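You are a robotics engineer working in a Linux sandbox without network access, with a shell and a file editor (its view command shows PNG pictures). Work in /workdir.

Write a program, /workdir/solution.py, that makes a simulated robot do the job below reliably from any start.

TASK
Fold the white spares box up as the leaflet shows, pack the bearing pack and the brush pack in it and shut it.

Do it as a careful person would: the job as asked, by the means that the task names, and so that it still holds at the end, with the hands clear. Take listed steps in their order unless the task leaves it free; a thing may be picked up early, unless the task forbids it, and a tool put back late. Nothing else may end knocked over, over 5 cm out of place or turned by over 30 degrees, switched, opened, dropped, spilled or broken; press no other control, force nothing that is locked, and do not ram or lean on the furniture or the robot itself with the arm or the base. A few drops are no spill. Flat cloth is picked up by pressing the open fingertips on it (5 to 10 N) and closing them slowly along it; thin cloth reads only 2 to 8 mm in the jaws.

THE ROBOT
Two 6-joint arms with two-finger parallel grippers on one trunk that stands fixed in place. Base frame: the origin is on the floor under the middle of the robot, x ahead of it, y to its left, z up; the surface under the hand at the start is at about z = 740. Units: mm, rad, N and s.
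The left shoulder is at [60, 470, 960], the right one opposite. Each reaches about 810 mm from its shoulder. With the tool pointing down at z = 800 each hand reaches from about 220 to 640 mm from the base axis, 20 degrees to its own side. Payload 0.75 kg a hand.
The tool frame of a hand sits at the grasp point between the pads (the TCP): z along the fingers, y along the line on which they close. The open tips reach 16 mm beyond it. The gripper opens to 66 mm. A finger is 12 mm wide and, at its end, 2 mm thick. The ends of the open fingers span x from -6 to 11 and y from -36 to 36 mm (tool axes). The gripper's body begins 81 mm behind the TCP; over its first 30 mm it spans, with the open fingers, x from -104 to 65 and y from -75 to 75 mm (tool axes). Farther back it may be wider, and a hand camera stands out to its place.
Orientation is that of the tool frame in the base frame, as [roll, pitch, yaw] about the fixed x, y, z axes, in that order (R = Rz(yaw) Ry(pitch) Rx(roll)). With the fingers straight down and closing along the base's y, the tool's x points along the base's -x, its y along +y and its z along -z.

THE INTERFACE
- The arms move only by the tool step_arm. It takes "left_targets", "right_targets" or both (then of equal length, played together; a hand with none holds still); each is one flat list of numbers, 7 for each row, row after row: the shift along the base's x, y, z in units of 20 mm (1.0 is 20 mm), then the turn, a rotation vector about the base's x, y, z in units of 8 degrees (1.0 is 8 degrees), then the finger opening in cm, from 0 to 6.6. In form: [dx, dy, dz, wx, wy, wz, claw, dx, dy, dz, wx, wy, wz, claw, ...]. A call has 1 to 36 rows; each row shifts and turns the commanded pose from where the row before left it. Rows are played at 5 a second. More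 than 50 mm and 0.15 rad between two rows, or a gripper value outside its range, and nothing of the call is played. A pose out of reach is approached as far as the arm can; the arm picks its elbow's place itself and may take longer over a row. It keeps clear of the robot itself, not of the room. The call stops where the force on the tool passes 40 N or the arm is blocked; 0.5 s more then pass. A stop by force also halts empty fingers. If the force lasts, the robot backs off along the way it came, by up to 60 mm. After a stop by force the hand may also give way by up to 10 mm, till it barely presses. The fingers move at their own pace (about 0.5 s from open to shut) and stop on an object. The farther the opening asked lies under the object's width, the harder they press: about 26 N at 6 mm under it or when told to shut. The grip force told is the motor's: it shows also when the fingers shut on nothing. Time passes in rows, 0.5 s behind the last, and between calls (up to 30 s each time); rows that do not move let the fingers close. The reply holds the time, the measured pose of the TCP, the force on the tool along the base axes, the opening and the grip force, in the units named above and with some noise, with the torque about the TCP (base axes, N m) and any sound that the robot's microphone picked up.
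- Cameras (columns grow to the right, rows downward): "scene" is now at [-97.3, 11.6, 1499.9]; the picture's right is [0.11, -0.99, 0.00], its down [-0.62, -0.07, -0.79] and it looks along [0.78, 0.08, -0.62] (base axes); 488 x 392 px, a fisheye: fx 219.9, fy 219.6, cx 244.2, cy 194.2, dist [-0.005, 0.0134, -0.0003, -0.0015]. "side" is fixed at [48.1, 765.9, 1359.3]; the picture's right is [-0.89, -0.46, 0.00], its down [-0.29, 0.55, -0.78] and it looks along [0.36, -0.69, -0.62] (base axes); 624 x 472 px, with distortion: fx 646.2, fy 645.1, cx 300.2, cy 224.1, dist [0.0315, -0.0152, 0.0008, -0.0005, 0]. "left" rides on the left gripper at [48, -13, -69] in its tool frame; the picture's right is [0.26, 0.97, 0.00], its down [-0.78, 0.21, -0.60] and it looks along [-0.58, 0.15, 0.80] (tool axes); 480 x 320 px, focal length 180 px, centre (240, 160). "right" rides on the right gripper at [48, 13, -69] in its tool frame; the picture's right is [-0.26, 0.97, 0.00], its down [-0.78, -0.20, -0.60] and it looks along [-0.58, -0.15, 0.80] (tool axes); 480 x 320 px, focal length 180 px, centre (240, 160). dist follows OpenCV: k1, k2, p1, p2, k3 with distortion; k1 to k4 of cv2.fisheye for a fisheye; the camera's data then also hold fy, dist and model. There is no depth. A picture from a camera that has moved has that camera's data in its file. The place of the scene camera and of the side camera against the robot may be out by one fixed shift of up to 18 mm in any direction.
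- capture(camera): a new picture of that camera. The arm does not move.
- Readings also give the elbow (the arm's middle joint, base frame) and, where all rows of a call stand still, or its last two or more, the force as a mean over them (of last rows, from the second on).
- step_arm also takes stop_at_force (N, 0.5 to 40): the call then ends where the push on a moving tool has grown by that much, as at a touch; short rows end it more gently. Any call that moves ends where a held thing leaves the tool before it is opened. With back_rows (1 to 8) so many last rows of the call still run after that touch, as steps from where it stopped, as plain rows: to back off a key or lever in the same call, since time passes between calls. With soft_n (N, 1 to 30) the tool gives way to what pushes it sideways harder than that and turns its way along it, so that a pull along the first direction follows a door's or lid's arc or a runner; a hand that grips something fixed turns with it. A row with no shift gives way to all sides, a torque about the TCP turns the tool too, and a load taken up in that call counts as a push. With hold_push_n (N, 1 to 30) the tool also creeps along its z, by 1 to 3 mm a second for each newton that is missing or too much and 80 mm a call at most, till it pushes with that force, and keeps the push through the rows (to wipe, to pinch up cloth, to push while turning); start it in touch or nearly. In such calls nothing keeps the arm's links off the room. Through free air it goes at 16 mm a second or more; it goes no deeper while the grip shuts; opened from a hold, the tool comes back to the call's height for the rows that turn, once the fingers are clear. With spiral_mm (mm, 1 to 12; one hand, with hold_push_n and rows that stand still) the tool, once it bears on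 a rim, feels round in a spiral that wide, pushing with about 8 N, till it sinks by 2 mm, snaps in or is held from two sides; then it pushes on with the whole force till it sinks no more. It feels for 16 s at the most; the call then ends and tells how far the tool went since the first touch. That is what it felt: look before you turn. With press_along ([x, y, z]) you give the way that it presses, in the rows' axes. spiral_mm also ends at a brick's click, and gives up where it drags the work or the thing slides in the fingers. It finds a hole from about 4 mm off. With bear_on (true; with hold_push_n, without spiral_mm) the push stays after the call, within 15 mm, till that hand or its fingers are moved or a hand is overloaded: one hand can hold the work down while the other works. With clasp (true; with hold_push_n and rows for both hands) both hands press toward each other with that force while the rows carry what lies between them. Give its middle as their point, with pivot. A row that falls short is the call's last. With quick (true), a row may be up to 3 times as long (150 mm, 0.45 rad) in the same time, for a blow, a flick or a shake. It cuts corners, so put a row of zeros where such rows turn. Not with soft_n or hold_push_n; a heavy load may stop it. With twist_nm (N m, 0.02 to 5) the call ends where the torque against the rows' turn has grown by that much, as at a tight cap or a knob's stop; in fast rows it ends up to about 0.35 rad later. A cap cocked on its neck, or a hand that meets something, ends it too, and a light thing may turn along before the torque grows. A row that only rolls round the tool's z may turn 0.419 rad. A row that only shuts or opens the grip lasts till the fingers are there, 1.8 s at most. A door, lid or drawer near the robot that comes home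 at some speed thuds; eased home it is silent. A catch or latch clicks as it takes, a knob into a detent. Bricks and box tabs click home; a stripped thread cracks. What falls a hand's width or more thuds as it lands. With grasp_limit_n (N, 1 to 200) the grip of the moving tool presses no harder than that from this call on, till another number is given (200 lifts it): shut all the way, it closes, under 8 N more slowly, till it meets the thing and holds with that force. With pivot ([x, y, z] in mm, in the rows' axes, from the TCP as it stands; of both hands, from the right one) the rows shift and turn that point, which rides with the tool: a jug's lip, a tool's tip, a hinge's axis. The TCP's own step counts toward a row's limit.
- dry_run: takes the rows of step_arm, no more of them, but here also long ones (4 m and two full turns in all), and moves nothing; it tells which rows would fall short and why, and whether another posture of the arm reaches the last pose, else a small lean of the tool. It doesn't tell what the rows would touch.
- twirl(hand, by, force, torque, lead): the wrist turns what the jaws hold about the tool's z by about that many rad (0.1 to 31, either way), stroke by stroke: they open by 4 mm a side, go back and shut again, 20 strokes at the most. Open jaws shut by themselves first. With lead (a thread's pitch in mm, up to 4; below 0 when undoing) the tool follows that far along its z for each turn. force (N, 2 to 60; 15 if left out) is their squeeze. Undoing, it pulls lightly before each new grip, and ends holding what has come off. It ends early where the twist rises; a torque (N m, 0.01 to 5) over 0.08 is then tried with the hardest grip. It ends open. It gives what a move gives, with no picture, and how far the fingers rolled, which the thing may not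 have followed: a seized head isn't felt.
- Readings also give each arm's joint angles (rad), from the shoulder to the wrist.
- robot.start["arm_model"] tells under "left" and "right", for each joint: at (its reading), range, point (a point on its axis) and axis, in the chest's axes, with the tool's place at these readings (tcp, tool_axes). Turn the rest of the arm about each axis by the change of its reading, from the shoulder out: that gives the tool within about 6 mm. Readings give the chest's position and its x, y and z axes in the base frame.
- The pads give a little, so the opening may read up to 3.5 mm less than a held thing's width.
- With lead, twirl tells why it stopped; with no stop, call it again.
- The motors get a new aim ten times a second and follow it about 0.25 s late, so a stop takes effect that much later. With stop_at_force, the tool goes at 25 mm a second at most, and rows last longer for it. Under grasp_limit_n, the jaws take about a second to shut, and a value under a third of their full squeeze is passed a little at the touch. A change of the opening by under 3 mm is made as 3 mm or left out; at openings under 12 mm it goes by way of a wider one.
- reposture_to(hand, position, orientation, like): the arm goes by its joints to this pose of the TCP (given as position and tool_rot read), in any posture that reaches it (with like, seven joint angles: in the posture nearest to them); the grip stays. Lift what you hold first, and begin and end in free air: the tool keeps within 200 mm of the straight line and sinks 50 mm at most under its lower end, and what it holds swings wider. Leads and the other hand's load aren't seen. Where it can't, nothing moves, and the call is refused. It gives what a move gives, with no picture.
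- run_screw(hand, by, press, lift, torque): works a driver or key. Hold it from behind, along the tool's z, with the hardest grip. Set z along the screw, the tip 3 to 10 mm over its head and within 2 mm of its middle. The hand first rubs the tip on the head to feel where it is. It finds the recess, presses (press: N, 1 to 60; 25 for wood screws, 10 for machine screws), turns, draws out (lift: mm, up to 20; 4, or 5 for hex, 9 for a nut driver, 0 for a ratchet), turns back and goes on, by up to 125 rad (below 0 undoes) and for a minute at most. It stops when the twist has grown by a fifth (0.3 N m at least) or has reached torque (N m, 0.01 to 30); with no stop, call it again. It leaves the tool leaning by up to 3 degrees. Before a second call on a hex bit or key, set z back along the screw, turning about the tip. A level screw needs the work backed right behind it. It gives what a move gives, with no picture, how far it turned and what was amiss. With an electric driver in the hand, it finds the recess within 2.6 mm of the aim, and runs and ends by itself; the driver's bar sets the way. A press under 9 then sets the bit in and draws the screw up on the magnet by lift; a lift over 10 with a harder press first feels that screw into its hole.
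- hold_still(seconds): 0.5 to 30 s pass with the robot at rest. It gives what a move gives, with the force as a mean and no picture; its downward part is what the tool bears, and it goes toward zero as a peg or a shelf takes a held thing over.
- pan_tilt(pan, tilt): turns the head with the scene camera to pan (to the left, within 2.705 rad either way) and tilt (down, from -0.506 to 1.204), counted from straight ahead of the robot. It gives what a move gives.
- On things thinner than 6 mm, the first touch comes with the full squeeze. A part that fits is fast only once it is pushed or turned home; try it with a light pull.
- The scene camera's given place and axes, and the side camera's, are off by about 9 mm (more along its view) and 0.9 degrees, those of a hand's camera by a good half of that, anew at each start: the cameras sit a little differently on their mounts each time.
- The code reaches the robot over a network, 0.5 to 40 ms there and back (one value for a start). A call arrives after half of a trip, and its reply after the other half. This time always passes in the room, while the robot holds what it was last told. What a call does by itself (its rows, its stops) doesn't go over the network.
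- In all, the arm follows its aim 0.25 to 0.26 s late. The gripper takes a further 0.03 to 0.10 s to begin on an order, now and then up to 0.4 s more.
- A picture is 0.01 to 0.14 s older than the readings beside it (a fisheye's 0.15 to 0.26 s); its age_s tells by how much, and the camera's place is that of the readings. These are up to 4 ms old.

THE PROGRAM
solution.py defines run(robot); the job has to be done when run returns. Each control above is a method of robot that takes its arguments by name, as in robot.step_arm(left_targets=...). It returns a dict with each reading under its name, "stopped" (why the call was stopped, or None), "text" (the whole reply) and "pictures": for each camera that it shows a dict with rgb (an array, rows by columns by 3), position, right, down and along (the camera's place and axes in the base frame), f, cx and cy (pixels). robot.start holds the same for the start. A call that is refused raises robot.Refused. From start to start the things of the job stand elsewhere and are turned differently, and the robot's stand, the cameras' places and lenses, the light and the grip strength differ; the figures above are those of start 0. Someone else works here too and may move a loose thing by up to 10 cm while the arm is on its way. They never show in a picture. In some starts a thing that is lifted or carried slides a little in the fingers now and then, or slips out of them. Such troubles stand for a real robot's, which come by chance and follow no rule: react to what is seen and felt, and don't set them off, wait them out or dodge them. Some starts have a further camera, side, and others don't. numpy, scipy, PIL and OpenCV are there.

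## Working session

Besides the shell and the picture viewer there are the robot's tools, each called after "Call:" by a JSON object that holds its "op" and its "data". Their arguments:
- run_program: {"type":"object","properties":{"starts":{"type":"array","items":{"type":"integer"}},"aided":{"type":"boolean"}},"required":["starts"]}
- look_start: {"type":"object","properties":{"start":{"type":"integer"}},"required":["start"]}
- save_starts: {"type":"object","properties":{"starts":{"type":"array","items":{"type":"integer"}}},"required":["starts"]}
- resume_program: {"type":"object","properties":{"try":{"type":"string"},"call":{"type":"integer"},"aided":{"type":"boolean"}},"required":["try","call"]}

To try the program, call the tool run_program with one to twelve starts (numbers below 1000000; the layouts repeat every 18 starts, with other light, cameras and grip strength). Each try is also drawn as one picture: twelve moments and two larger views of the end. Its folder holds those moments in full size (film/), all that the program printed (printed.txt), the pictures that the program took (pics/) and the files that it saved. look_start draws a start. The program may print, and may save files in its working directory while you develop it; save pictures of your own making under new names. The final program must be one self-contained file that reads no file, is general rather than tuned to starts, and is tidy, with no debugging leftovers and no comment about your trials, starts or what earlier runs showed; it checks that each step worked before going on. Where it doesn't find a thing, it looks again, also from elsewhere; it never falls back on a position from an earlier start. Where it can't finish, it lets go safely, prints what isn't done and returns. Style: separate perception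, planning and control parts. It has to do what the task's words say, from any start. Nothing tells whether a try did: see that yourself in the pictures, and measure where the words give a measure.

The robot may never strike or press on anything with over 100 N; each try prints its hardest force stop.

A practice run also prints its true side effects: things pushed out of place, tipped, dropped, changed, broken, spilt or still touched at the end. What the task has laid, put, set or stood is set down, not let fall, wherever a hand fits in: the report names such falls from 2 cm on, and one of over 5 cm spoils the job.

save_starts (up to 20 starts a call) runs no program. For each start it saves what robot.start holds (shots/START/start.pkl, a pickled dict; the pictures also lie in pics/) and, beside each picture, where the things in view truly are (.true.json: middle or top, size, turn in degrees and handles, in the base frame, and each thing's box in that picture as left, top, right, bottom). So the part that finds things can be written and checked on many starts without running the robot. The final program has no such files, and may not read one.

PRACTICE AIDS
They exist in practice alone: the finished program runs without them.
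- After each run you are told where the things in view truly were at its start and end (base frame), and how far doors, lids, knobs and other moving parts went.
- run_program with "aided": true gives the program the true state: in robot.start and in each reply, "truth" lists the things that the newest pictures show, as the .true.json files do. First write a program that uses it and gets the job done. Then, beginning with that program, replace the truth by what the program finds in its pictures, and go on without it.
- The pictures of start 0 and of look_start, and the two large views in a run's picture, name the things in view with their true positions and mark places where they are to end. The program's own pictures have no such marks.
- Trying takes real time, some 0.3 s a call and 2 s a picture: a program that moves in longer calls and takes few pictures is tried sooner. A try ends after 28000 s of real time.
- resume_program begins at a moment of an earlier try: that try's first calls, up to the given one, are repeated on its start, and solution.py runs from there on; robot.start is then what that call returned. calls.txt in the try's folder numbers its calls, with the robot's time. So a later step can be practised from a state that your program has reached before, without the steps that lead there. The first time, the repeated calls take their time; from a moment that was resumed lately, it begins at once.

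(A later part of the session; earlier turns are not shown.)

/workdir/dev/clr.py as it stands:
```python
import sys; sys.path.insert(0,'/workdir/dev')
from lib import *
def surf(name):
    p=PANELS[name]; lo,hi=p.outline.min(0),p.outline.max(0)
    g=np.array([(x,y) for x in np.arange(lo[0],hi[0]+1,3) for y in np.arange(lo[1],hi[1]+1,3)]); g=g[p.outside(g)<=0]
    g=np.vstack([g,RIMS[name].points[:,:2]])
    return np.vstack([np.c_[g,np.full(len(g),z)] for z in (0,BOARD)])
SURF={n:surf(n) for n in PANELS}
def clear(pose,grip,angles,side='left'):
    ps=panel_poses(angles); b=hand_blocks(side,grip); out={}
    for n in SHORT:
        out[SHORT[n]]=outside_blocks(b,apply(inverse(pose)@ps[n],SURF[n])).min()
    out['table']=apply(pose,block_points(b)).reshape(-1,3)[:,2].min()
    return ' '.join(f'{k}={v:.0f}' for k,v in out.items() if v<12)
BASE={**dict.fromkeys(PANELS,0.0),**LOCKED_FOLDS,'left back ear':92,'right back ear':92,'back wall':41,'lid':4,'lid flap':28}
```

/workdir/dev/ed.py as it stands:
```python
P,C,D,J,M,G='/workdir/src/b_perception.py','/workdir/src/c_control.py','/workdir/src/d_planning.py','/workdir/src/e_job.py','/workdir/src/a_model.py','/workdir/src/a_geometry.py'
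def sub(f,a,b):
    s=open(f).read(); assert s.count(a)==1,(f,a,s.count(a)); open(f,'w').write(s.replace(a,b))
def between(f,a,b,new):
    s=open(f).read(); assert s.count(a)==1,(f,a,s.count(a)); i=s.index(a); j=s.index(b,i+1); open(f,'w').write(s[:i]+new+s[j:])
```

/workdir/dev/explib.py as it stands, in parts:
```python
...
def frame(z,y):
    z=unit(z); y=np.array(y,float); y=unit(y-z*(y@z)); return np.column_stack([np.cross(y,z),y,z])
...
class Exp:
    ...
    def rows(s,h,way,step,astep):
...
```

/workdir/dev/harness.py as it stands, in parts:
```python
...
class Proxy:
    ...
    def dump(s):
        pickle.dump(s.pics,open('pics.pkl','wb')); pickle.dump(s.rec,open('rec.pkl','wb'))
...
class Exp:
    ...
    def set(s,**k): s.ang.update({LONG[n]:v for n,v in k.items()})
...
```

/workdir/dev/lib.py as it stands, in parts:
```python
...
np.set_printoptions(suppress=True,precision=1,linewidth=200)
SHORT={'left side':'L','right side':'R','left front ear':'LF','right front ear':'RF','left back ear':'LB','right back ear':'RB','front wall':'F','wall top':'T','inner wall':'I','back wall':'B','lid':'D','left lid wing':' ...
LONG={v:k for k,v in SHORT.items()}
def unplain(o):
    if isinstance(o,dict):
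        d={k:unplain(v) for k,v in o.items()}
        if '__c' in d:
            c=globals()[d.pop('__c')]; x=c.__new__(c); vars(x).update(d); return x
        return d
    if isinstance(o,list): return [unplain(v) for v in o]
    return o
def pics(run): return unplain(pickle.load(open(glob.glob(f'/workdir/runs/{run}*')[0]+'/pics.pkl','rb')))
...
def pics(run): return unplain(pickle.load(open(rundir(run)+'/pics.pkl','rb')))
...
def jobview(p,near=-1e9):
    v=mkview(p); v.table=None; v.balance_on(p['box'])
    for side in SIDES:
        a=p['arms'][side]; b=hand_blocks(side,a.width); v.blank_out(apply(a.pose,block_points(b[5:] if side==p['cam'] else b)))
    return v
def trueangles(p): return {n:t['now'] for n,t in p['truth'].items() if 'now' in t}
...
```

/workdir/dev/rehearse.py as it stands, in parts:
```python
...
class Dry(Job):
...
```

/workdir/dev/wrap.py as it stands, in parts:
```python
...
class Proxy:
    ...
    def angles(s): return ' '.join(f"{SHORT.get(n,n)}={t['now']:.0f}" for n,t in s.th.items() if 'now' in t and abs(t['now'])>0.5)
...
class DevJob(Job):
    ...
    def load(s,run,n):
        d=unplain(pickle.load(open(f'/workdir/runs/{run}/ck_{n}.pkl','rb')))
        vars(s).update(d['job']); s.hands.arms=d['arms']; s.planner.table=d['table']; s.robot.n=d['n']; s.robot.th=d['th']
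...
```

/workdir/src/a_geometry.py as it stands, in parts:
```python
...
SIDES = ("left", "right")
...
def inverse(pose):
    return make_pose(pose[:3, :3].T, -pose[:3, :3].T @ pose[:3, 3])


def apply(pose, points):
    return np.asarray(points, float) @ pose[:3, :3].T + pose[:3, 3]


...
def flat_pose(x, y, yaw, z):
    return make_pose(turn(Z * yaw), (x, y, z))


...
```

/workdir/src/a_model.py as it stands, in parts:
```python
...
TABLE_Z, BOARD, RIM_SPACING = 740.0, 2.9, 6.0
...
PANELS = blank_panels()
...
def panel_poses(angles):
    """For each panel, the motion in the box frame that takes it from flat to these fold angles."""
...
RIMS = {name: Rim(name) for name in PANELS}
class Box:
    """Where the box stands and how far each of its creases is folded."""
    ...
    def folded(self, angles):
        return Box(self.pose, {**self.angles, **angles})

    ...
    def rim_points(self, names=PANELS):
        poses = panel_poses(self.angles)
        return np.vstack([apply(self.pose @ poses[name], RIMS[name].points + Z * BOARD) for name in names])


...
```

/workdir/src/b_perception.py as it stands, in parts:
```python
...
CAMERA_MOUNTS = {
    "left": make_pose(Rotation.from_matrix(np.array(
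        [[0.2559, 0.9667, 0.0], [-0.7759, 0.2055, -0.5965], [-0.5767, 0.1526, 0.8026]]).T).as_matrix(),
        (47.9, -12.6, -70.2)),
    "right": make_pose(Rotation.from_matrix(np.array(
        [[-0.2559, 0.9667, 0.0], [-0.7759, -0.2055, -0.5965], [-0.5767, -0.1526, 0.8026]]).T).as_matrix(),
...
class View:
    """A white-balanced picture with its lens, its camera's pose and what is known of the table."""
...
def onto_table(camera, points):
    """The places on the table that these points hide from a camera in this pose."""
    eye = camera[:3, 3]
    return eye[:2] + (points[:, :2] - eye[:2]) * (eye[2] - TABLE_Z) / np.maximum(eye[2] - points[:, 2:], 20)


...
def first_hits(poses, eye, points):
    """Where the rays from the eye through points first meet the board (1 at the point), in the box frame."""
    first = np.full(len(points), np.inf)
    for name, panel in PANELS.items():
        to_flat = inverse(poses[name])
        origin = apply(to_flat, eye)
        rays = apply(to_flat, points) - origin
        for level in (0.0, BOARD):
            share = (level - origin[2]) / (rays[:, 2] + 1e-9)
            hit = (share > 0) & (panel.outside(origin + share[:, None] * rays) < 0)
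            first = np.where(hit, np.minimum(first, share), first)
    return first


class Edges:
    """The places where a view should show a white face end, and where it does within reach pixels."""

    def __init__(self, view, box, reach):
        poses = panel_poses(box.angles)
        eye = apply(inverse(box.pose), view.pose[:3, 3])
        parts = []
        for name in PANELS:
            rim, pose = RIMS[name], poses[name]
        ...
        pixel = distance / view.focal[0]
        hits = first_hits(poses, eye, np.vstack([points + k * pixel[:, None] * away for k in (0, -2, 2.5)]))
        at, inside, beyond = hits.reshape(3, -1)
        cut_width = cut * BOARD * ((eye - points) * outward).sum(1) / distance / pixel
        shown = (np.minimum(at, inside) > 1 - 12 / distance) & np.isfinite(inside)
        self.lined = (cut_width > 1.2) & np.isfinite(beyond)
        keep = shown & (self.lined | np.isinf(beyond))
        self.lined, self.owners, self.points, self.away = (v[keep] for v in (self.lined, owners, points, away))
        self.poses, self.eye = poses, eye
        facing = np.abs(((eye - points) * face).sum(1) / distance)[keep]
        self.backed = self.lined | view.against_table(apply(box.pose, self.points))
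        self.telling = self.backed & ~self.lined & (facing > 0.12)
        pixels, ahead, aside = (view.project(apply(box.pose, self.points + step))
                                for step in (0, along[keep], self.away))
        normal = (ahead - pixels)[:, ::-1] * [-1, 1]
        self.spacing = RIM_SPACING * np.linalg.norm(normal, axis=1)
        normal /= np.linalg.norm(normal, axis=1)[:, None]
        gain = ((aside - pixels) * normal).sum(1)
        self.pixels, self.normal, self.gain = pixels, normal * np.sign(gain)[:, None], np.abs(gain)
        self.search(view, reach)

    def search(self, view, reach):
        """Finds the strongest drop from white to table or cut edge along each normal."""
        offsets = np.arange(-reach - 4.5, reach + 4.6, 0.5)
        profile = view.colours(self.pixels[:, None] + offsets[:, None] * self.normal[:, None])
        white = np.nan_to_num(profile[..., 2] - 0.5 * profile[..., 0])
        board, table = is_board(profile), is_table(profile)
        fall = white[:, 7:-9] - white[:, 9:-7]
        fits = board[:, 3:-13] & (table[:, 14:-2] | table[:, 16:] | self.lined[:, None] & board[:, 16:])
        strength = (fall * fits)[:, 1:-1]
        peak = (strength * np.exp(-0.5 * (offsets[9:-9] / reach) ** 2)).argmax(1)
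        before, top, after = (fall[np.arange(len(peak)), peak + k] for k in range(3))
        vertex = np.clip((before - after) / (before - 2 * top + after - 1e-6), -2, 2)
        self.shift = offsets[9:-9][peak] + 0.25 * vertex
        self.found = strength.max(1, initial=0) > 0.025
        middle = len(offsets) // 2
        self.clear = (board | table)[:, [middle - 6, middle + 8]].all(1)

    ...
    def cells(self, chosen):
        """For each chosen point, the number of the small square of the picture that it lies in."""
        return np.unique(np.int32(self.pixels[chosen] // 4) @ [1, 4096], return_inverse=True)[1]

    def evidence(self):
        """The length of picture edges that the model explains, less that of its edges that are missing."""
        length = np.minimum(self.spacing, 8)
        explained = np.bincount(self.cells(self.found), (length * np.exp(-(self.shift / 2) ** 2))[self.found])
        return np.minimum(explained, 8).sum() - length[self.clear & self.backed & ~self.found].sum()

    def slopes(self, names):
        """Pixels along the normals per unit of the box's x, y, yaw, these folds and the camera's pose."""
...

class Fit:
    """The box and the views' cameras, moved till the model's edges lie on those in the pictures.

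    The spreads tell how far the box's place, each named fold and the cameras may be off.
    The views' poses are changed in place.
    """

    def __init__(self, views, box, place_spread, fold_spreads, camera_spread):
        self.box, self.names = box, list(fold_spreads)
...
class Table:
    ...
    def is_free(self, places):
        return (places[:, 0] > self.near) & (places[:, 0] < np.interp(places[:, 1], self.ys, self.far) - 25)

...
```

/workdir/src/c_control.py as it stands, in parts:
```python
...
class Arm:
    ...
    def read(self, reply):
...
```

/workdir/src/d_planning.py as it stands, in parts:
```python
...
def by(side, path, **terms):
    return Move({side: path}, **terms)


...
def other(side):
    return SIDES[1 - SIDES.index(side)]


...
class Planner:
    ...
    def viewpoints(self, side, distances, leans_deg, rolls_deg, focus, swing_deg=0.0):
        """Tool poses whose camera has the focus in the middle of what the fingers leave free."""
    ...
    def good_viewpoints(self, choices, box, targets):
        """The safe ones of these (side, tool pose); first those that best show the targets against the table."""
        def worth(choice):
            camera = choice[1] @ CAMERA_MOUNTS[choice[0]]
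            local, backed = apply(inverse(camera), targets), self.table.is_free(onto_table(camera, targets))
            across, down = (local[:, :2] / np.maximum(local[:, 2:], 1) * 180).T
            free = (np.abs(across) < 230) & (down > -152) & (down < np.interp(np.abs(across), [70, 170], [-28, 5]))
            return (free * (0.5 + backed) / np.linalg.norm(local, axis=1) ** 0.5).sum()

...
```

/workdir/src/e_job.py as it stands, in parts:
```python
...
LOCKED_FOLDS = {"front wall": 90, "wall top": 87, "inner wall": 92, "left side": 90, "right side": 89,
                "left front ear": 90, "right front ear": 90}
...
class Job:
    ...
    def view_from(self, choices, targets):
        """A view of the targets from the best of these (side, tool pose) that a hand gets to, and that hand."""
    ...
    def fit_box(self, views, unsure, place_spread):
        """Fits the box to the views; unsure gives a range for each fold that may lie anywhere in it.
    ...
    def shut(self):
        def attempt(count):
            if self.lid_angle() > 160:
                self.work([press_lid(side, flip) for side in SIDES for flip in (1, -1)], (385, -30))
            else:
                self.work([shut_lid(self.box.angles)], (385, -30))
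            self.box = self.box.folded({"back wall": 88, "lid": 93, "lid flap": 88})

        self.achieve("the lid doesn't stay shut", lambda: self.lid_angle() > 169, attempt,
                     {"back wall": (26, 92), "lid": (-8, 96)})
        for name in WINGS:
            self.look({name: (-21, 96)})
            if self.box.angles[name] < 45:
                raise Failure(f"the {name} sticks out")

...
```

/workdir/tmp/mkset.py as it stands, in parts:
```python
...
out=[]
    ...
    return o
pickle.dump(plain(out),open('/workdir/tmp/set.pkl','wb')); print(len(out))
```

View /workdir/tmp/m.png

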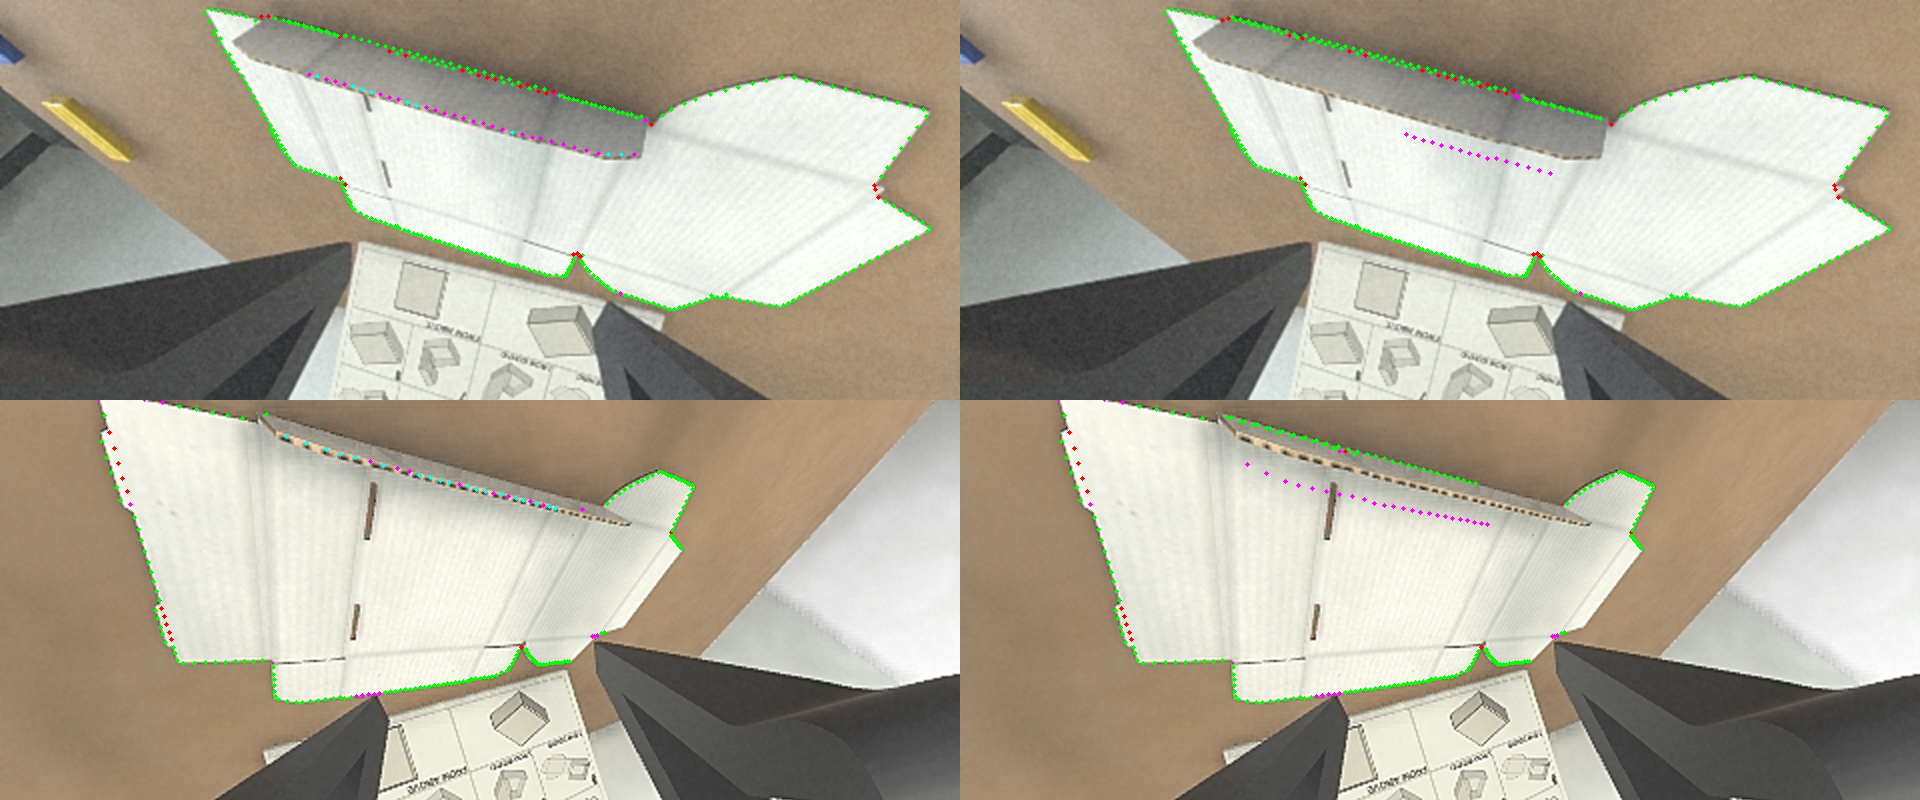

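```bash
cd /workdir && sed -n '/^class Rim/,$p' src/a_model.py; cat tmp/t35.py; grep -n "rim_points" src/*.py
```

```text
class Rim:
    """Points along a panel's outline, with their outward normals and whether the board is cut there."""

    def __init__(self, name):
        panel, points, normals = PANELS[name], [], []
        for start, side, normal in zip(panel.outline, panel.sides, panel.normals):
            length = np.linalg.norm(side)
            if length > 8:
                shares = np.linspace(3, length - 3, max(2, int(length / RIM_SPACING))) / length
                points += [np.r_[start + share * side, 0] for share in shares]
                normals += [np.r_[normal, 0]] * len(shares)
        self.points, self.normals = np.array(points), np.array(normals)
        beyond = self.points + 1.5 * self.normals
        self.cut = np.all([other.outside(beyond) > 0 for other in PANELS.values()], axis=0)


RIMS = {name: Rim(name) for name in PANELS}


class Box:
    """Where the box stands and how far each of its creases is folded."""

    def __init__(self, pose, angles=()):
        self.pose, self.angles = pose, dict.fromkeys(PANELS, 0.0)
        self.angles.update(angles)

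    def folded(self, angles):
        return Box(self.pose, {**self.angles, **angles})

    def corners(self):
        """Each panel's corners in the base frame."""
        poses = panel_poses(self.angles)
        return [apply(self.pose @ poses[name], np.c_[panel.outline, np.full(len(panel.outline), BOARD)])
                for name, panel in PANELS.items()]

    def rim_points(self, names=PANELS):
        poses = panel_poses(self.angles)
        return np.vstack([apply(self.pose @ poses[name], RIMS[name].points + Z * BOARD) for name in names])


def cuboid_corners(size):
    """The corners of a cuboid that stands centred on the origin."""
    return np.array(list(itertools.product((-0.5, 0.5), (-0.5, 0.5), (0, 1)))) * size


def hand_blocks(side, opening):
    """Blocks that enclose a hand, as (low corner, high corner) in the tool frame."""
    camera = -13 if side == "left" else 13
    blocks = [((-20, -77, 90), (28, 77, 116)), ((20, camera - 14, 83), (64, camera + 14, 112)),
              ((-42, -24, 100), (24, 24, 152)), ((-118, -26, 114), (-42, 26, 156)),
              ((-32, -32, 152), (32, 32, 235))]
    for low, high in ((0, 8), (8, 18), (18, 32), (32, 50), (50, 90)):
        middle = (low + high) / 2
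        wide, inner, outer = 6 + 0.33 * middle, opening / 2 + 0.085 * middle, opening / 2 + 2 + min(middle / 2, 25)
        blocks += [((-wide, inner, low), (wide, outer, high)), ((-wide, -outer, low), (wide, -inner, high))]
    return np.sort(np.array(blocks, float) * [1, 1, -1] + [0, 0, TIP_REACH], axis=1)


def outside_blocks(blocks, points):
    """The distance from each point to the nearest block; negative inside."""
    beyond = np.maximum(blocks[:, 0] - points[..., None, :], points[..., None, :] - blocks[:, 1])
    return (np.linalg.norm(np.maximum(beyond, 0), axis=-1) + np.minimum(beyond.max(-1), 0)).min(-1)


def block_points(blocks):
    """For each block, its corners and the middles between them."""
    shares = np.array(list(itertools.product((0, 0.5, 1), repeat=3)))
    return blocks[:, None, 0] + shares * (blocks[:, None, 1] - blocks[:, None, 0])
import sys; sys.path.insert(0,'/workdir/dev')
from rehearse import *
exec(open('/workdir/dev/clr.py').read().split('from lib import *')[1])
d=Dry(6); P=d.planner
for pose in (flat_pose(395,5,0,740),flat_pose(385,35,0,740)):
  for names,ang in ((['back wall','lid'],{}),(['left lid wing'],{'left lid wing':62}),(['right lid wing'],{'left lid wing':95,'right lid wing':62}),(['lid flap'],{'left lid wing':95,'right lid wing':95,'lid flap':70})):
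    box=Box(pose,{**BASE,**ang}); everything=box.rim_points(); special=box.rim_points(names)
    targets=np.vstack([everything[::3], special[np.linspace(0, len(special) - 1, 200).astype(int)]])
    o=[]
    for sides in (SIDES,['left'],['right']):
        choices=[(s,p) for s in sides for p in P.viewpoints(s,(340,410),(0,12,24,36),range(-180,180,20),targets.mean(0))]
        s,p=next(P.good_viewpoints(choices,box,targets)); cam=p@CAMERA_MOUNTS[s]
        loc=apply(inverse(cam),box.rim_points(names[:1])); a,dn=(loc[:,:2]/loc[:,2:]*180).T
        free=(np.abs(a)<230)&(dn>-152)&(dn<np.interp(np.abs(a),[70,170],[-28,5]))
        o.append(f"{s[0]}{apply(inverse(pose),cam[:3,3]).round()} in {free.mean():.2f}")
    print(names[0],*o)
src/a_model.py:114:    def rim_points(self, names=PANELS):
src/d_planning.py:566:        rim = box.rim_points()
src/e_job.py:146:            view, box = self.view_from(choices, self.box.rim_points())[0], self.box
src/e_job.py:192:        everything = self.box.rim_points()
src/e_job.py:193:        special = self.box.rim_points(names) if names else everything
```

```bash
cd /workdir && cp -r src old/src_v3b && python - <<'E'
import sys; sys.path.insert(0,'/workdir/dev')
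from ed import *
sub(M,'''    def rim_points(self, names=PANELS):
        poses = panel_poses(self.angles)
        return np.vstack([apply(self.pose @ poses[name], RIMS[name].points + Z * BOARD) for name in names])
''','''    def rim_points(self, names=PANELS, outset=0.0):
        """Points along these panels' outlines, or so far outside them, in the base frame."""
        poses = panel_poses(self.angles)
        return np.vstack([apply(self.pose @ poses[name], RIMS[name].points + outset * RIMS[name].normals + Z * BOARD)
                          for name in names])
''')
sub(J,'''        everything = self.box.rim_points()
        special = self.box.rim_points(names) if names else everything
''','''        everything, special = (self.box.rim_points(panels, 5) for panels in (PANELS, names or PANELS))
''')
sub(J,"self.view_from(choices, self.box.rim_points())[0]","self.view_from(choices, self.box.rim_points(outset=5))[0]")
sub(D,'''            local, backed = apply(inverse(camera), targets), self.table.is_free(onto_table(camera, targets))
''','''            local, backed = apply(inverse(camera), targets), self.table.is_free(onto_table(camera, targets))
            backed &= np.isinf(first_hits(poses, camera[:3, 3], targets))
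''')
sub(D,'''        rim = box.rim_points()
        for side, pose in sorted(choices''','''        rim, poses = box.rim_points(), {name: box.pose @ pose for name, pose in panel_poses(box.angles).items()}
        for side, pose in sorted(choices''')
sub(P,'''"""Where the rays from the eye through points first meet the board (1 at the point), in the box frame."""''','''"""Where the rays from the eye through points first meet the panels in these poses (1 at the point)."""''')
sub(J,"if self.box.angles[name] < 45:","if self.box.angles[name] < 25:")
E
cat > tmp/t37.py <<'E'
import sys; sys.path.insert(0,'/workdir/dev')
from rehearse import *
import time
exec(open('/workdir/dev/clr.py').read().split('from lib import *')[1])
d=Dry(6); PL=d.planner
ears=lambda s,a:{f'{s} front ear':a,f'{s} back ear':a}
S1={'left side':84,**ears('left',-7)}; S2={**S1,'right side':84,**ears('right',-7)}; S3={**S2,'inner wall':28}
states=[((400,85),['left side'],{'left side':22}),((400,85),['left side'],S1),((440,150),['left side'],S1),((400,85),['right side'],{**S1,'right side':22}),((400,85),['right side'],S2),
 ((400,-40),['inner wall'],S3),((400,-40),['left front ear'],{**S3,'left front ear':89}),((400,-40),['right front ear'],{**S3,'left front ear':89,'right front ear':89}),
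 ((400,30),['left back ear'],{**S3,'left front ear':89,'right front ear':89,'left back ear':92}),((400,30),['right back ear'],{**S3,**ears('left',90),**ears('right',90)}),
 ((392,-130),['lid flap'],{**BASE,'back wall':0,'lid':0,'lid flap':26}),((385,30),['back wall','lid'],BASE),((385,30),['left lid wing'],{**BASE,'left lid wing':62}),((385,30),['left lid wing'],{**BASE,'left lid wing':95}),
 ((385,30),['right lid wing'],{**BASE,'left lid wing':95,'right lid wing':62}),((385,30),['right lid wing'],{**BASE,'left lid wing':95,'right lid wing':95}),((385,30),['lid flap'],{**BASE,'left lid wing':95,'right lid wing':95,'lid flap':70})]
real=first_hits
for xy,names,ang in states:
    pose=flat_pose(*xy,0,740); box=Box(pose,ang); o=[]
    for mode in (0,1):
      first_hits=real if mode else (lambda p,e,t:np.full(len(t),np.inf))
      everything,special=(box.rim_points(p,5*mode) for p in (PANELS,names))
      targets=np.vstack([everything[::3], special[np.linspace(0, len(special) - 1, 200).astype(int)]])
      D0=340 if 17<box.angles['back wall']+box.angles['lid']<120 else 250
      s0=None
      for sides in (SIDES,None):
        sides=sides or [other(s0)]
        choices=[(s,p) for s in sides for p in PL.viewpoints(s,(D0,D0+70),(0,12,24,36),range(-180,180,20),targets.mean(0))]
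        t=time.process_time(); s,p=next(PL.good_viewpoints(choices,box,targets)); t=time.process_time()-t; cam=p@CAMERA_MOUNTS[s]; s0=s0 or s
        keep=first_hits; first_hits=real
        v=View(dict(right=[1,0,0],down=[0,1,0],along=[0,0,1],position=[0,0,0],f=180,cx=240,cy=160,rgb=np.ones((320,480,3))),cam,PL.table)
        e=Edges(v,box,3); first_hits=keep
        a,dn=(e.pixels-[240,160]).T; free=(np.abs(a)<230)&(dn>-152)&(dn<np.interp(np.abs(a),[70,170],[-28,5]))
        g=np.abs(e.slopes(names[:1])[:,3])*np.minimum(e.spacing,8)*free
        o.append(f"{s[0]}{apply(inverse(pose),cam[:3,3]).round().astype(int)} sil{g[e.backed&~e.lined].sum():.0f} lin{g[e.lined].sum():.0f} all{(free&e.backed).sum()}")
      o.append('||')
    print(f"{names[0]:15s}{ang[names[0]]:3d}",*o,'%.1fs'%t)
E
python tmp/t37.py
```

```text
left side       22 l[ 19   8 322] sil8 lin0 all127 r[-177 -159  231] sil40 lin0 all125 || l[-203  195  226] sil71 lin0 all175 r[-103 -191  236] sil30 lin0 all90 || 0.4s
left side       84 r[-168 -157  239] sil0 lin134 all168 l[-205  173  239] sil14 lin102 all205 || r[-176 -139  248] sil4 lin172 all182 l[-205  173  239] sil14 lin102 all205 || 0.3s
left side       84 r[-170 -156  239] sil0 lin134 all144 l[-226  144  239] sil15 lin107 all222 || r[-152  -92  288] sil2 lin200 all180 l[-226  144  239] sil15 lin107 all222 || 0.3s
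right side      22 r[ -67 -119  181] silnan lin0 all127 l[-18  13 324] sil8 lin0 all144 || r[ -67 -119  181] silnan lin0 all127 l[-138  174  228] sil32 lin0 all149 || 0.3s
right side      84 l[ 47  62 336] sil162 lin0 all169 r[ -77 -121  188] silnan lin0 all120 || r[ -92 -102  284] sil71 lin0 all173 l[-45 151 302] sil120 lin0 all155 || 0.3s
inner wall      28 l[ -6  68 315] sil23 lin0 all83 r[-63 -33 327] sil6 lin0 all129 || r[-176 -186  237] sil58 lin0 all155 l[-97  19 313] sil15 lin0 all127 || 0.3s
left front ear  89 r[-100  -43  254] sil0 lin32 all161 l[-118   55  319] sil0 lin11 all176 || r[-122  -54  319] sil0 lin17 all204 l[-118   55  319] sil0 lin11 all175 || 0.3s
right front ear 89 r[ 42 -59 334] sil1 lin19 all194 l[-74  28 323] sil3 lin10 all138 || r[-141 -171  238] sil0 lin20 all154 l[-126  178  238] sil3 lin0 all144 || 0.3s
left back ear   92 r[-95   8 254] sil0 lin27 all124 l[-84  51 333] sil0 lin16 all195 || r[-116   -6  319] sil0 lin15 all240 l[-125  101  319] sil0 lin16 all178 || 0.3s
right back ear  90 l[ 84  65 334] sil0 lin17 all194 r[ 13 -51 321] sil2 lin13 all191 || r[-88 -90 190] silnan lin5 all156 l[ 84  65 334] sil0 lin17 all194 || 0.3s
lid flap        26 r[ 26 103 330] sil10 lin0 all183 l[-108  233  228] sil22 lin0 all182 || l[-138  254  288] sil24 lin0 all223 r[ 26 103 330] sil10 lin0 all183 || 0.3s
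back wall       41 l[-180  255  286] sil155 lin663 all187 r[ -1 -54 441] sil47 lin0 all212 || l[-173  325  337] sil318 lin457 all201 r[-158  -64  403] sil49 lin0 all216 || 0.3s
left lid wing   62 l[-55 204 392] sil26 lin0 all205 r[-182  -88  319] sil46 lin0 all183 || l[-196  340  355] sil0 lin14 all197 r[-57 -80 365] sil25 lin0 all137 || 0.4s
left lid wing   95 l[-185  285  303] sil2 lin21 all235 r[-179  -87  320] sil1 lin33 all185 || l[-185  285  303] sil2 lin20 all234 r[-23 -47 459] sil23 lin0 all216 || 0.3s
right lid wing  62 l[-83 245 353] sil6 lin0 all211 r[ 28 -23 393] sil42 lin0 all194 || l[ 49 130 411] sil45 lin0 all213 r[ 27 -44 385] sil31 lin0 all192 || 0.3s
right lid wing  95 l[-125  283  308] sil7 lin0 all198 r[ 24 -23 394] sil50 lin0 all218 || l[-77 172 386] sil29 lin0 all227 r[-168  -86  386] sil5 lin0 all123 || 0.4s
lid flap        70 l[-172  293  326] sil4 lin22 all251 r[-35 -95 448] sil34 lin0 all248 || l[-96 274 460] sil7 lin38 all336 r[-28 -79 376] sil36 lin0 all209 || 0.4s
```

```bash
cd /workdir && cp old/src_v3b/*.py src/ && python - <<'E'
import sys; sys.path.insert(0,'/workdir/dev')
from ed import *
sub(J,"if self.box.angles[name] < 45:","if self.box.angles[name] < 25:")
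E
python tmp/mkset.py 50 | tail -c 100
cat > tmp/ev1.py <<'E'
import sys; sys.path.insert(0,'/workdir/dev')
from lib import *
src=open('/workdir/src/b_perception.py').read()
i=src.index('class Edges'); j=src.index('class Fit'); code=src[i:j].replace("self.poses, self.eye = poses, eye","self.poses, self.eye = poses, eye; self.cw=cut_width[keep]")
V=sys.argv[2]; F="        fall = white[:, 7:-9] - white[:, 9:-7]\n"; assert F in code
if V[0]=='B':
    code=code.replace(F,F+f"""        tint = np.nan_to_num(profile[..., 2] - profile[..., 0])
        fall = np.where(self.lined[:, None], np.maximum(fall, {V[1:]} * (tint[:, 7:-9] - tint[:, 9:-7])), fall)
""")
if V[0]=='C':
    code=code.replace(F,F+f"""        k = np.clip(np.int32(2 * self.cw + 1.5), 3, 7)[:, None] + np.arange(fall.shape[1])
        rise = np.take_along_axis(white, k + 9, 1) - np.take_along_axis(white, k + 7, 1)
        fall = np.where(self.lined[:, None], np.maximum(fall, {V[1:]} * rise), fall)
""")
exec(code)
S=unplain(pickle.load(open('/workdir/tmp/set.pkl','rb')))
k=int(sys.argv[1]); out=[]
S=[s for s in S if int(s['run'][:3])>=68 and s['exp']>60 or s['exp']==86 and s['name']=='left side']
for idx,s in list(enumerate(S))[k::2]:
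    p=s['p']; name=s['name']
    v=jobview(p); v.table=s['table']; box=p['box']
    locked=box.angles['front wall']==90
    loose=[n for n,a in box.angles.items() if a and not(locked and n in LOCKED_FOLDS)]
    spreads={**dict.fromkeys(loose,2.5),name:4.0}
    b=Box(Fit([v],box,12,spreads,0.4).box.pose,box.angles)
    grid=np.arange(s['rng'][0],s['rng'][1]+1,3.0); rows=[]
    for a in grid:
        e=Edges(v,b.folded({name:a}),3); L=np.minimum(e.spacing,8)
        ex=np.minimum(np.bincount(e.cells(e.found),(L*np.exp(-(e.shift/2)**2))[e.found]),8).sum()
        m=e.clear&~e.found
        rows.append([ex,L[m&e.backed&~e.lined].sum(),L[m&~e.backed].sum()]+[L[m&e.lined&(e.cw>=lo)&(e.cw<hi)].sum() for lo,hi in ((0,1.6),(1.6,2.2),(2.2,99))]+[L[e.found&e.lined].sum()])
    out.append(dict(idx=idx,run=s['run'],n=p['n'],name=name,exp=s['exp'],true=p['truth'][name]['now'],grid=grid,rows=np.array(rows)))
pickle.dump(out,open(f'/workdir/tmp/ev{V}_{k}.pkl','wb'))
E
cat > tmp/ev2.py <<'E'
import pickle,numpy as np,sys,collections
def ev(V,w,cap=None,prior=(4,6),show=False):
    D=sum((pickle.load(open(f'/workdir/tmp/ev{V}_{k}.pkl','rb')) for k in (0,1)),[])
    bad=sure=second=0; L=[]; by=collections.Counter()
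    for d in D:
        g=d['grid']; s=d['rows']@np.array(w)
        s=s-np.minimum(np.abs(g-d['exp'])/prior[0],prior[1])
        if cap is not None and d['exp']>60: s=np.where(g<=d['exp']+cap,s,-1e4)
        b=g[s.argmax()]; lead=s.max()-s[np.abs(g-b)>10].max()
        wrong=abs(b-d['true'])>8
        bad+=wrong; sure+=wrong and lead>=20; second+=lead<20; by[d['name'].split()[-1]]+=wrong
        if wrong and (lead>=20 or show>1): L.append(f"{d['run'][:3]}/{d['run'][9:]}#{d['n']} {d['name']} exp{d['exp']} got{b:.0f} true{d['true']:.0f} lead{lead:.0f}")
    print(V,len(D),w,'cap',cap,'wrong',bad,'wrong&sure',sure,'unsure',second,{k:int(v) for k,v in by.items()})
    if show: print('\n'.join(sorted(L)))
if __name__=='__main__':
    for V in sys.argv[1:]:
        for w in ([1,-1,0,-1,-1,-1,0],[1,-1,0,-1,-1,-1,1]): ev(V,w)
E
time for V in A B1.0 C0.6; do (OMP_NUM_THREADS=1 python tmp/ev1.py 0 $V & OMP_NUM_THREADS=1 python tmp/ev1.py 1 $V; wait) 2>&1 | tail -5; done; python tmp/ev2.py A B1.0 C0.6
```

```text
rt196 20; 071_start197 23; 071_start198 22; 071_start199 25; 071_start200 20; 071_start201 22; 1289
A 592 [1, -1, 0, -1, -1, -1, 0] cap None wrong 52 wrong&sure 23 unsure 107 {'side': 14, 'ear': 2, 'wing': 25, 'flap': 11}
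A 592 [1, -1, 0, -1, -1, -1, 1] cap None wrong 33 wrong&sure 17 unsure 66 {'side': 12, 'ear': 2, 'wing': 12, 'flap': 7}
B1.0 592 [1, -1, 0, -1, -1, -1, 0] cap None wrong 49 wrong&sure 22 unsure 101 {'side': 12, 'ear': 1, 'wing': 25, 'flap': 11}
B1.0 592 [1, -1, 0, -1, -1, -1, 1] cap None wrong 29 wrong&sure 13 unsure 67 {'side': 7, 'ear': 2, 'wing': 13, 'flap': 7}
C0.6 592 [1, -1, 0, -1, -1, -1, 0] cap None wrong 46 wrong&sure 18 unsure 94 {'side': 10, 'ear': 1, 'wing': 23, 'flap': 12}
C0.6 592 [1, -1, 0, -1, -1, -1, 1] cap None wrong 27 wrong&sure 15 unsure 61 {'side': 5, 'ear': 1, 'wing': 13, 'flap': 8}
real	7m37.954s
user	15m1.372s
sys	0m2.900s
```

```bash
cd /workdir && cat > tmp/ev3.py <<'E'
import sys; sys.path.insert(0,'/workdir/tmp')
from ev2 import *
for V in ('A','C0.6'):
  for cap in (None,11):
    for w in ([1,-1,0,-1,-1,-1,0],[1,-1,0,-1,-1,-1,.5],[1,-1,0,-1,-1,-1,1],[1,-1,0,-1,-1,-1,1.5],[1,-1,0,-1,-1,-1,2],[1,-1,0,-.5,-1,-1,1],[1,-1.5,0,-1,-1,-1,1],[1,-1,-.3,-1,-1,-1,1]): ev(V,w,cap)
ev('C0.6',[1,-1,0,-1,-1,-1,1],11,show=2)
E
python tmp/ev3.py
```

```text
A 592 [1, -1, 0, -1, -1, -1, 0] cap None wrong 52 wrong&sure 23 unsure 107 {'side': 14, 'ear': 2, 'wing': 25, 'flap': 11}
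A 592 [1, -1, 0, -1, -1, -1, 0.5] cap None wrong 35 wrong&sure 15 unsure 74 {'side': 12, 'ear': 2, 'wing': 13, 'flap': 8}
A 592 [1, -1, 0, -1, -1, -1, 1] cap None wrong 33 wrong&sure 17 unsure 66 {'side': 12, 'ear': 2, 'wing': 12, 'flap': 7}
A 592 [1, -1, 0, -1, -1, -1, 1.5] cap None wrong 40 wrong&sure 23 unsure 59 {'side': 14, 'ear': 2, 'wing': 17, 'flap': 7}
A 592 [1, -1, 0, -1, -1, -1, 2] cap None wrong 46 wrong&sure 30 unsure 56 {'side': 17, 'ear': 2, 'wing': 20, 'flap': 7}
A 592 [1, -1, 0, -0.5, -1, -1, 1] cap None wrong 35 wrong&sure 18 unsure 70 {'side': 13, 'ear': 2, 'wing': 12, 'flap': 8}
A 592 [1, -1.5, 0, -1, -1, -1, 1] cap None wrong 38 wrong&sure 17 unsure 67 {'side': 11, 'ear': 2, 'wing': 17, 'flap': 8}
A 592 [1, -1, -0.3, -1, -1, -1, 1] cap None wrong 36 wrong&sure 17 unsure 68 {'side': 12, 'ear': 2, 'wing': 15, 'flap': 7}
A 592 [1, -1, 0, -1, -1, -1, 0] cap 11 wrong 38 wrong&sure 16 unsure 92 {'side': 10, 'ear': 1, 'wing': 21, 'flap': 6}
A 592 [1, -1, 0, -1, -1, -1, 0.5] cap 11 wrong 25 wrong&sure 10 unsure 62 {'side': 8, 'ear': 1, 'wing': 11, 'flap': 5}
A 592 [1, -1, 0, -1, -1, -1, 1] cap 11 wrong 24 wrong&sure 11 unsure 59 {'side': 9, 'ear': 1, 'wing': 10, 'flap': 4}
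A 592 [1, -1, 0, -1, -1, -1, 1.5] cap 11 wrong 30 wrong&sure 15 unsure 54 {'side': 11, 'ear': 1, 'wing': 14, 'flap': 4}
A 592 [1, -1, 0, -1, -1, -1, 2] cap 11 wrong 37 wrong&sure 23 unsure 48 {'side': 15, 'ear': 1, 'wing': 17, 'flap': 4}
A 592 [1, -1, 0, -0.5, -1, -1, 1] cap 11 wrong 25 wrong&sure 12 unsure 62 {'side': 9, 'ear': 1, 'wing': 10, 'flap': 5}
A 592 [1, -1.5, 0, -1, -1, -1, 1] cap 11 wrong 28 wrong&sure 11 unsure 60 {'side': 8, 'ear': 1, 'wing': 15, 'flap': 4}
A 592 [1, -1, -0.3, -1, -1, -1, 1] cap 11 wrong 27 wrong&sure 11 unsure 61 {'side': 9, 'ear': 1, 'wing': 13, 'flap': 4}
C0.6 592 [1, -1, 0, -1, -1, -1, 0] cap None wrong 46 wrong&sure 18 unsure 94 {'side': 10, 'ear': 1, 'wing': 23, 'flap': 12}
C0.6 592 [1, -1, 0, -1, -1, -1, 0.5] cap None wrong 27 wrong&sure 12 unsure 64 {'side': 5, 'ear': 1, 'wing': 11, 'flap': 10}
C0.6 592 [1, -1, 0, -1, -1, -1, 1] cap None wrong 27 wrong&sure 15 unsure 61 {'side': 5, 'ear': 1, 'wing': 13, 'flap': 8}
C0.6 592 [1, -1, 0, -1, -1, -1, 1.5] cap None wrong 34 wrong&sure 21 unsure 50 {'side': 8, 'ear': 1, 'wing': 17, 'flap': 8}
C0.6 592 [1, -1, 0, -1, -1, -1, 2] cap None wrong 42 wrong&sure 31 unsure 47 {'side': 14, 'ear': 2, 'wing': 18, 'flap': 8}
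C0.6 592 [1, -1, 0, -0.5, -1, -1, 1] cap None wrong 30 wrong&sure 17 unsure 64 {'side': 7, 'ear': 1, 'wing': 13, 'flap': 9}
C0.6 592 [1, -1.5, 0, -1, -1, -1, 1] cap None wrong 30 wrong&sure 14 unsure 62 {'side': 4, 'ear': 2, 'wing': 16, 'flap': 8}
C0.6 592 [1, -1, -0.3, -1, -1, -1, 1] cap None wrong 30 wrong&sure 15 unsure 63 {'side': 5, 'ear': 1, 'wing': 16, 'flap': 8}
C0.6 592 [1, -1, 0, -1, -1, -1, 0] cap 11 wrong 32 wrong&sure 10 unsure 78 {'side': 5, 'ear': 1, 'wing': 20, 'flap': 6}
C0.6 592 [1, -1, 0, -1, -1, -1, 0.5] cap 11 wrong 19 wrong&sure 9 unsure 52 {'side': 4, 'ear': 1, 'wing': 9, 'flap': 5}
C0.6 592 [1, -1, 0, -1, -1, -1, 1] cap 11 wrong 21 wrong&sure 11 unsure 53 {'side': 5, 'ear': 1, 'wing': 11, 'flap': 4}
C0.6 592 [1, -1, 0, -1, -1, -1, 1.5] cap 11 wrong 27 wrong&sure 16 unsure 45 {'side': 8, 'ear': 1, 'wing': 14, 'flap': 4}
C0.6 592 [1, -1, 0, -1, -1, -1, 2] cap 11 wrong 33 wrong&sure 25 unsure 41 {'side': 13, 'ear': 1, 'wing': 15, 'flap': 4}
C0.6 592 [1, -1, 0, -0.5, -1, -1, 1] cap 11 wrong 22 wrong&sure 13 unsure 55 {'side': 6, 'ear': 1, 'wing': 11, 'flap': 4}
C0.6 592 [1, -1.5, 0, -1, -1, -1, 1] cap 11 wrong 23 wrong&sure 10 unsure 54 {'side': 4, 'ear': 1, 'wing': 14, 'flap': 4}
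C0.6 592 [1, -1, -0.3, -1, -1, -1, 1] cap 11 wrong 24 wrong&sure 11 unsure 55 {'side': 5, 'ear': 1, 'wing': 14, 'flap': 4}
C0.6 592 [1, -1, 0, -1, -1, -1, 1] cap 11 wrong 21 wrong&sure 11 unsure 53 {'side': 5, 'ear': 1, 'wing': 11, 'flap': 4}
068/166#169 right side exp86 got93 true83 lead177
068/167#511 lid flap exp70 got45 true68 lead37
068/168#155 right side exp86 got93 true82 lead20
068/170#430 left lid wing exp62 got51 true62 lead57
068/171#486 right lid wing exp62 got48 true61 lead14
068/174#575 lid flap exp70 got54 true66 lead89
068/175#591 right lid wing exp95 got102 true94 lead6
068/176#444 left lid wing exp95 got36 true93 lead25
068/178#532 right lid wing exp95 got90 true99 lead11
068/178#560 lid flap exp70 got54 true67 lead24
070/180#226 left front ear exp89 got-6 true89 lead10
070/182#515 left lid wing exp95 got99 true91 lead71
070/186#166 right side exp86 got93 true84 lead394
070/188#537 left lid wing exp62 got30 true62 lead5
070/191#446 left lid wing exp62 got33 true61 lead0
071/180#450 left lid wing exp62 got39 true60 lead4
071/194#579 right lid wing exp95 got105 true93 lead7
071/196#424 left lid wing exp62 got36 true61 lead5
071/198#156 right side exp86 got93 true83 lead102
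071/199#570 lid flap exp70 got60 true68 lead79
071/200#189 right side exp86 got96 true83 lead108
```

```bash
cd /workdir && python - <<'E'
import sys; sys.path.insert(0,'/workdir/dev')
from ed import *
sub(P,'''        self.search(view, reach)

    def search(self, view, reach):
        """Finds the strongest drop from white to table or cut edge along each normal."""
''','''        self.search(view, reach, cut_width[keep])

    def search(self, view, reach, cut_width):
        """Finds the strongest drop from white to table or cut edge along each normal.

        Where a shaded face ends before a lit one, the rise just past the cut edge shows better than the drop.
        """
''')
sub(P,'''        fall = white[:, 7:-9] - white[:, 9:-7]
''','''        drop = white[:, 7:-2] - white[:, 9:]
        past_cut = np.clip(np.int32(2 * cut_width + 1.5), 3, 7)[:, None] + np.arange(len(offsets) - 16)
        rise = -0.6 * np.take_along_axis(drop, past_cut, 1)
        fall = np.where(self.lined[:, None], np.maximum(drop[:, :-7], rise), drop[:, :-7])
''')
sub(P,'''        return np.minimum(explained, 8).sum() - length[self.clear & self.backed & ~self.found].sum()
''','''        missing = length[self.clear & self.backed & ~self.found]
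        return np.minimum(explained, 8).sum() + length[self.found & self.lined].sum() / 2 - missing.sum()
''')
E
cat > tmp/ev4.py <<'E'
import sys; sys.path.insert(0,'/workdir/dev')
from lib import *
import os,types
if sys.argv[1]=='old': exec(open('/workdir/old/src_v3b/b_perception.py').read())
for d in sorted(glob.glob('/workdir/runs/07[01]_*')):
    run=os.path.basename(d); P=[p for p in pics(run) if p['cam']!='scene' and p['tag'].startswith('look')]
    T=unplain(pickle.load(open(sorted(glob.glob(d+'/ck_*.pkl'))[0],'rb')))['table']; o=[]
    for i,p in enumerate(P):
        a=p['box'].angles; t=trueangles(p)
        if a['back wall']==41 and P[i-1]['box'].angles['back wall']!=41: u={"back wall": (0, 66), "lid": (-9, 45)}; ps=P[i:i+2]
        elif a['back wall']==88 and P[i-1]['box'].angles['back wall']!=88: u={"back wall": (26, 92), "lid": (-8, 96)}; ps=[p]
        elif a['front wall']!=90 and t.get('front wall',0)>20: u={"front wall": (0, 92), "inner wall": (8, 112)}; ps=[p]
        else: continue
        vs=[jobview(q) for q in ps]
        for v in vs: v.table=T
        j=Job.__new__(Job); j.box=ps[-1]['box']; j.locked=LOCKED_FOLDS if a['front wall']==90 else {}
        f,lead=j.fit_box(vs,u,12 if len(vs)==1 else 5)
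        o.append(' '.join(f"{SHORT[n]}={f.box.angles[n]:.0f}/{t[n]:.0f}" for n in u)+f" l{lead:.0f} {f.agreeing}:{f.opposing}")
    print(run[-3:],' | '.join(o),flush=True)
E
(OMP_NUM_THREADS=1 python tmp/ev4.py old > tmp/e4o.txt 2>&1 & OMP_NUM_THREADS=1 python tmp/ev4.py new > tmp/e4n.txt 2>&1; wait); paste -d'\n' tmp/e4o.txt tmp/e4n.txt | cut -c1-200
```

```text
180 
180 
181 B=38/39 D=1/-0 l173 221:31 | B=72/88 D=96/94 l77 88:38
181 B=38/39 D=1/-0 l173 221:31 | B=72/88 D=96/94 l77 88:38
182 B=39/40 D=4/3 l199 239:35 | B=79/88 D=99/94 l148 103:24
182 B=39/40 D=4/3 l199 239:35 | B=79/88 D=99/94 l148 103:24
183 B=39/40 D=3/2 l165 201:24 | B=80/88 D=98/94 l144 100:26
183 B=39/40 D=3/2 l165 201:24 | B=80/88 D=98/94 l144 100:26
184 B=39/40 D=3/2 l6 248:39 | B=80/88 D=99/94 l149 99:22
184 B=39/40 D=3/2 l6 248:39 | B=80/88 D=99/94 l149 99:22
185 B=39/39 D=0/-0 l166 194:35 | B=80/88 D=97/94 l205 102:17
185 B=39/39 D=0/-0 l166 194:35 | B=80/88 D=97/94 l205 102:17
186 B=40/40 D=-0/-0 l275 212:30 | B=80/88 D=97/94 l137 105:21
186 B=40/40 D=-0/-0 l275 212:30 | B=80/88 D=97/94 l137 105:21
187 B=37/39 D=2/-0 l258 223:36 | B=80/88 D=99/94 l146 94:26
187 B=37/39 D=2/-0 l258 223:36 | B=80/88 D=99/94 l146 94:26
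188 F=53/52 I=91/79 l11 97:2 | F=50/52 I=97/79 l72 157:7 | F=53/52 I=95/79 l18 115:4 | F=52/52 I=95/79 l117 129:9 | F=53/52 I=95/79 l25 106:3 | F=53/52 I=96/79 l24 113:9 | F=53/52 I=96/79 l101 137:8 |
188 F=53/52 I=91/79 l11 97:2 | F=50/52 I=97/79 l72 157:7 | F=53/52 I=95/79 l18 115:4 | F=52/52 I=95/79 l117 129:9 | F=53/52 I=95/79 l25 106:3 | F=53/52 I=96/79 l24 113:9 | F=53/52 I=96/79 l101 137:8 |
189 B=42/40 D=-3/-0 l194 196:35 | B=91/88 D=87/94 l29 38:69
189 B=42/40 D=-3/-0 l194 196:35 | B=91/88 D=87/94 l29 38:69
190 B=40/40 D=-1/-0 l204 232:35 | B=79/88 D=100/94 l170 98:14
190 B=40/40 D=-1/-0 l204 232:35 | B=79/88 D=100/94 l170 98:14
191 B=39/40 D=1/-0 l191 212:38 | B=81/88 D=97/94 l161 95:25
191 B=39/40 D=1/-0 l191 212:38 | B=81/88 D=97/94 l161 95:25
167 B=41/39 D=-3/-0 l191 209:30 | B=81/88 D=98/94 l246 106:33
167 B=41/39 D=-3/-0 l191 209:30 | B=81/88 D=98/94 l246 106:33
180 B=40/40 D=-1/0 l78 206:38 | B=81/88 D=97/94 l177 90:36
180 B=40/40 D=-1/0 l78 206:38 | B=81/88 D=97/94 l177 90:36
192 B=38/40 D=5/3 l128 226:40 | B=79/88 D=98/94 l198 104:45
192 B=38/40 D=5/3 l128 226:40 | B=79/88 D=98/94 l198 104:45
193 B=36/40 D=4/-0 l134 211:34 | B=81/88 D=98/94 l113 106:27
193 B=36/40 D=4/-0 l134 211:34 | B=81/88 D=98/94 l113 106:27
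194 F=55/52 I=108/74 l29 155:7 | F=56/52 I=109/74 l96 142:7 | F=55/52 I=110/74 l39 132:11 | F=55/52 I=107/74 l88 104:14 | B=40/40 D=-1/-0 l34 210:27 | B=83/88 D=98/94 l218 107:25
194 F=55/52 I=108/74 l29 155:7 | F=56/52 I=109/74 l96 142:7 | F=55/52 I=110/74 l39 132:11 | F=55/52 I=107/74 l88 104:14 | B=40/40 D=-1/-0 l34 210:27 | B=83/88 D=98/94 l218 107:25
195 B=41/40 D=-1/-0 l188 202:38 | B=81/88 D=97/94 l140 98:21
195 B=41/40 D=-1/-0 l188 202:38 | B=81/88 D=97/94 l140 98:21
196 B=41/40 D=-2/-0 l151 204:33 | B=80/88 D=100/94 l184 100:13
196 B=41/40 D=-2/-0 l151 204:33 | B=80/88 D=100/94 l184 100:13
197 B=41/40 D=2/3 l213 246:38 | B=81/88 D=98/94 l154 87:26
197 B=41/40 D=2/3 l213 246:38 | B=81/88 D=98/94 l154 87:26
198 B=43/40 D=-5/-0 l154 190:32 | B=80/88 D=97/94 l127 101:53
198 B=43/40 D=-5/-0 l154 190:32 | B=80/88 D=97/94 l127 101:53
199 B=40/40 D=-1/-0 l179 280:18 | B=82/88 D=97/94 l96 81:27
199 B=40/40 D=-1/-0 l179 280:18 | B=82/88 D=97/94 l96 81:27
200 B=40/40 D=4/4 l142 252:28 | B=79/88 D=98/94 l218 98:20
200 B=40/40 D=4/4 l142 252:28 | B=79/88 D=98/94 l218 98:20
201 B=39/40 D=-0/-0 l163 292:16 | B=81/88 D=97/94 l155 102:32
201 B=39/40 D=-0/-0 l163 292:16 | B=81/88 D=97/94 l155 102:32
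```

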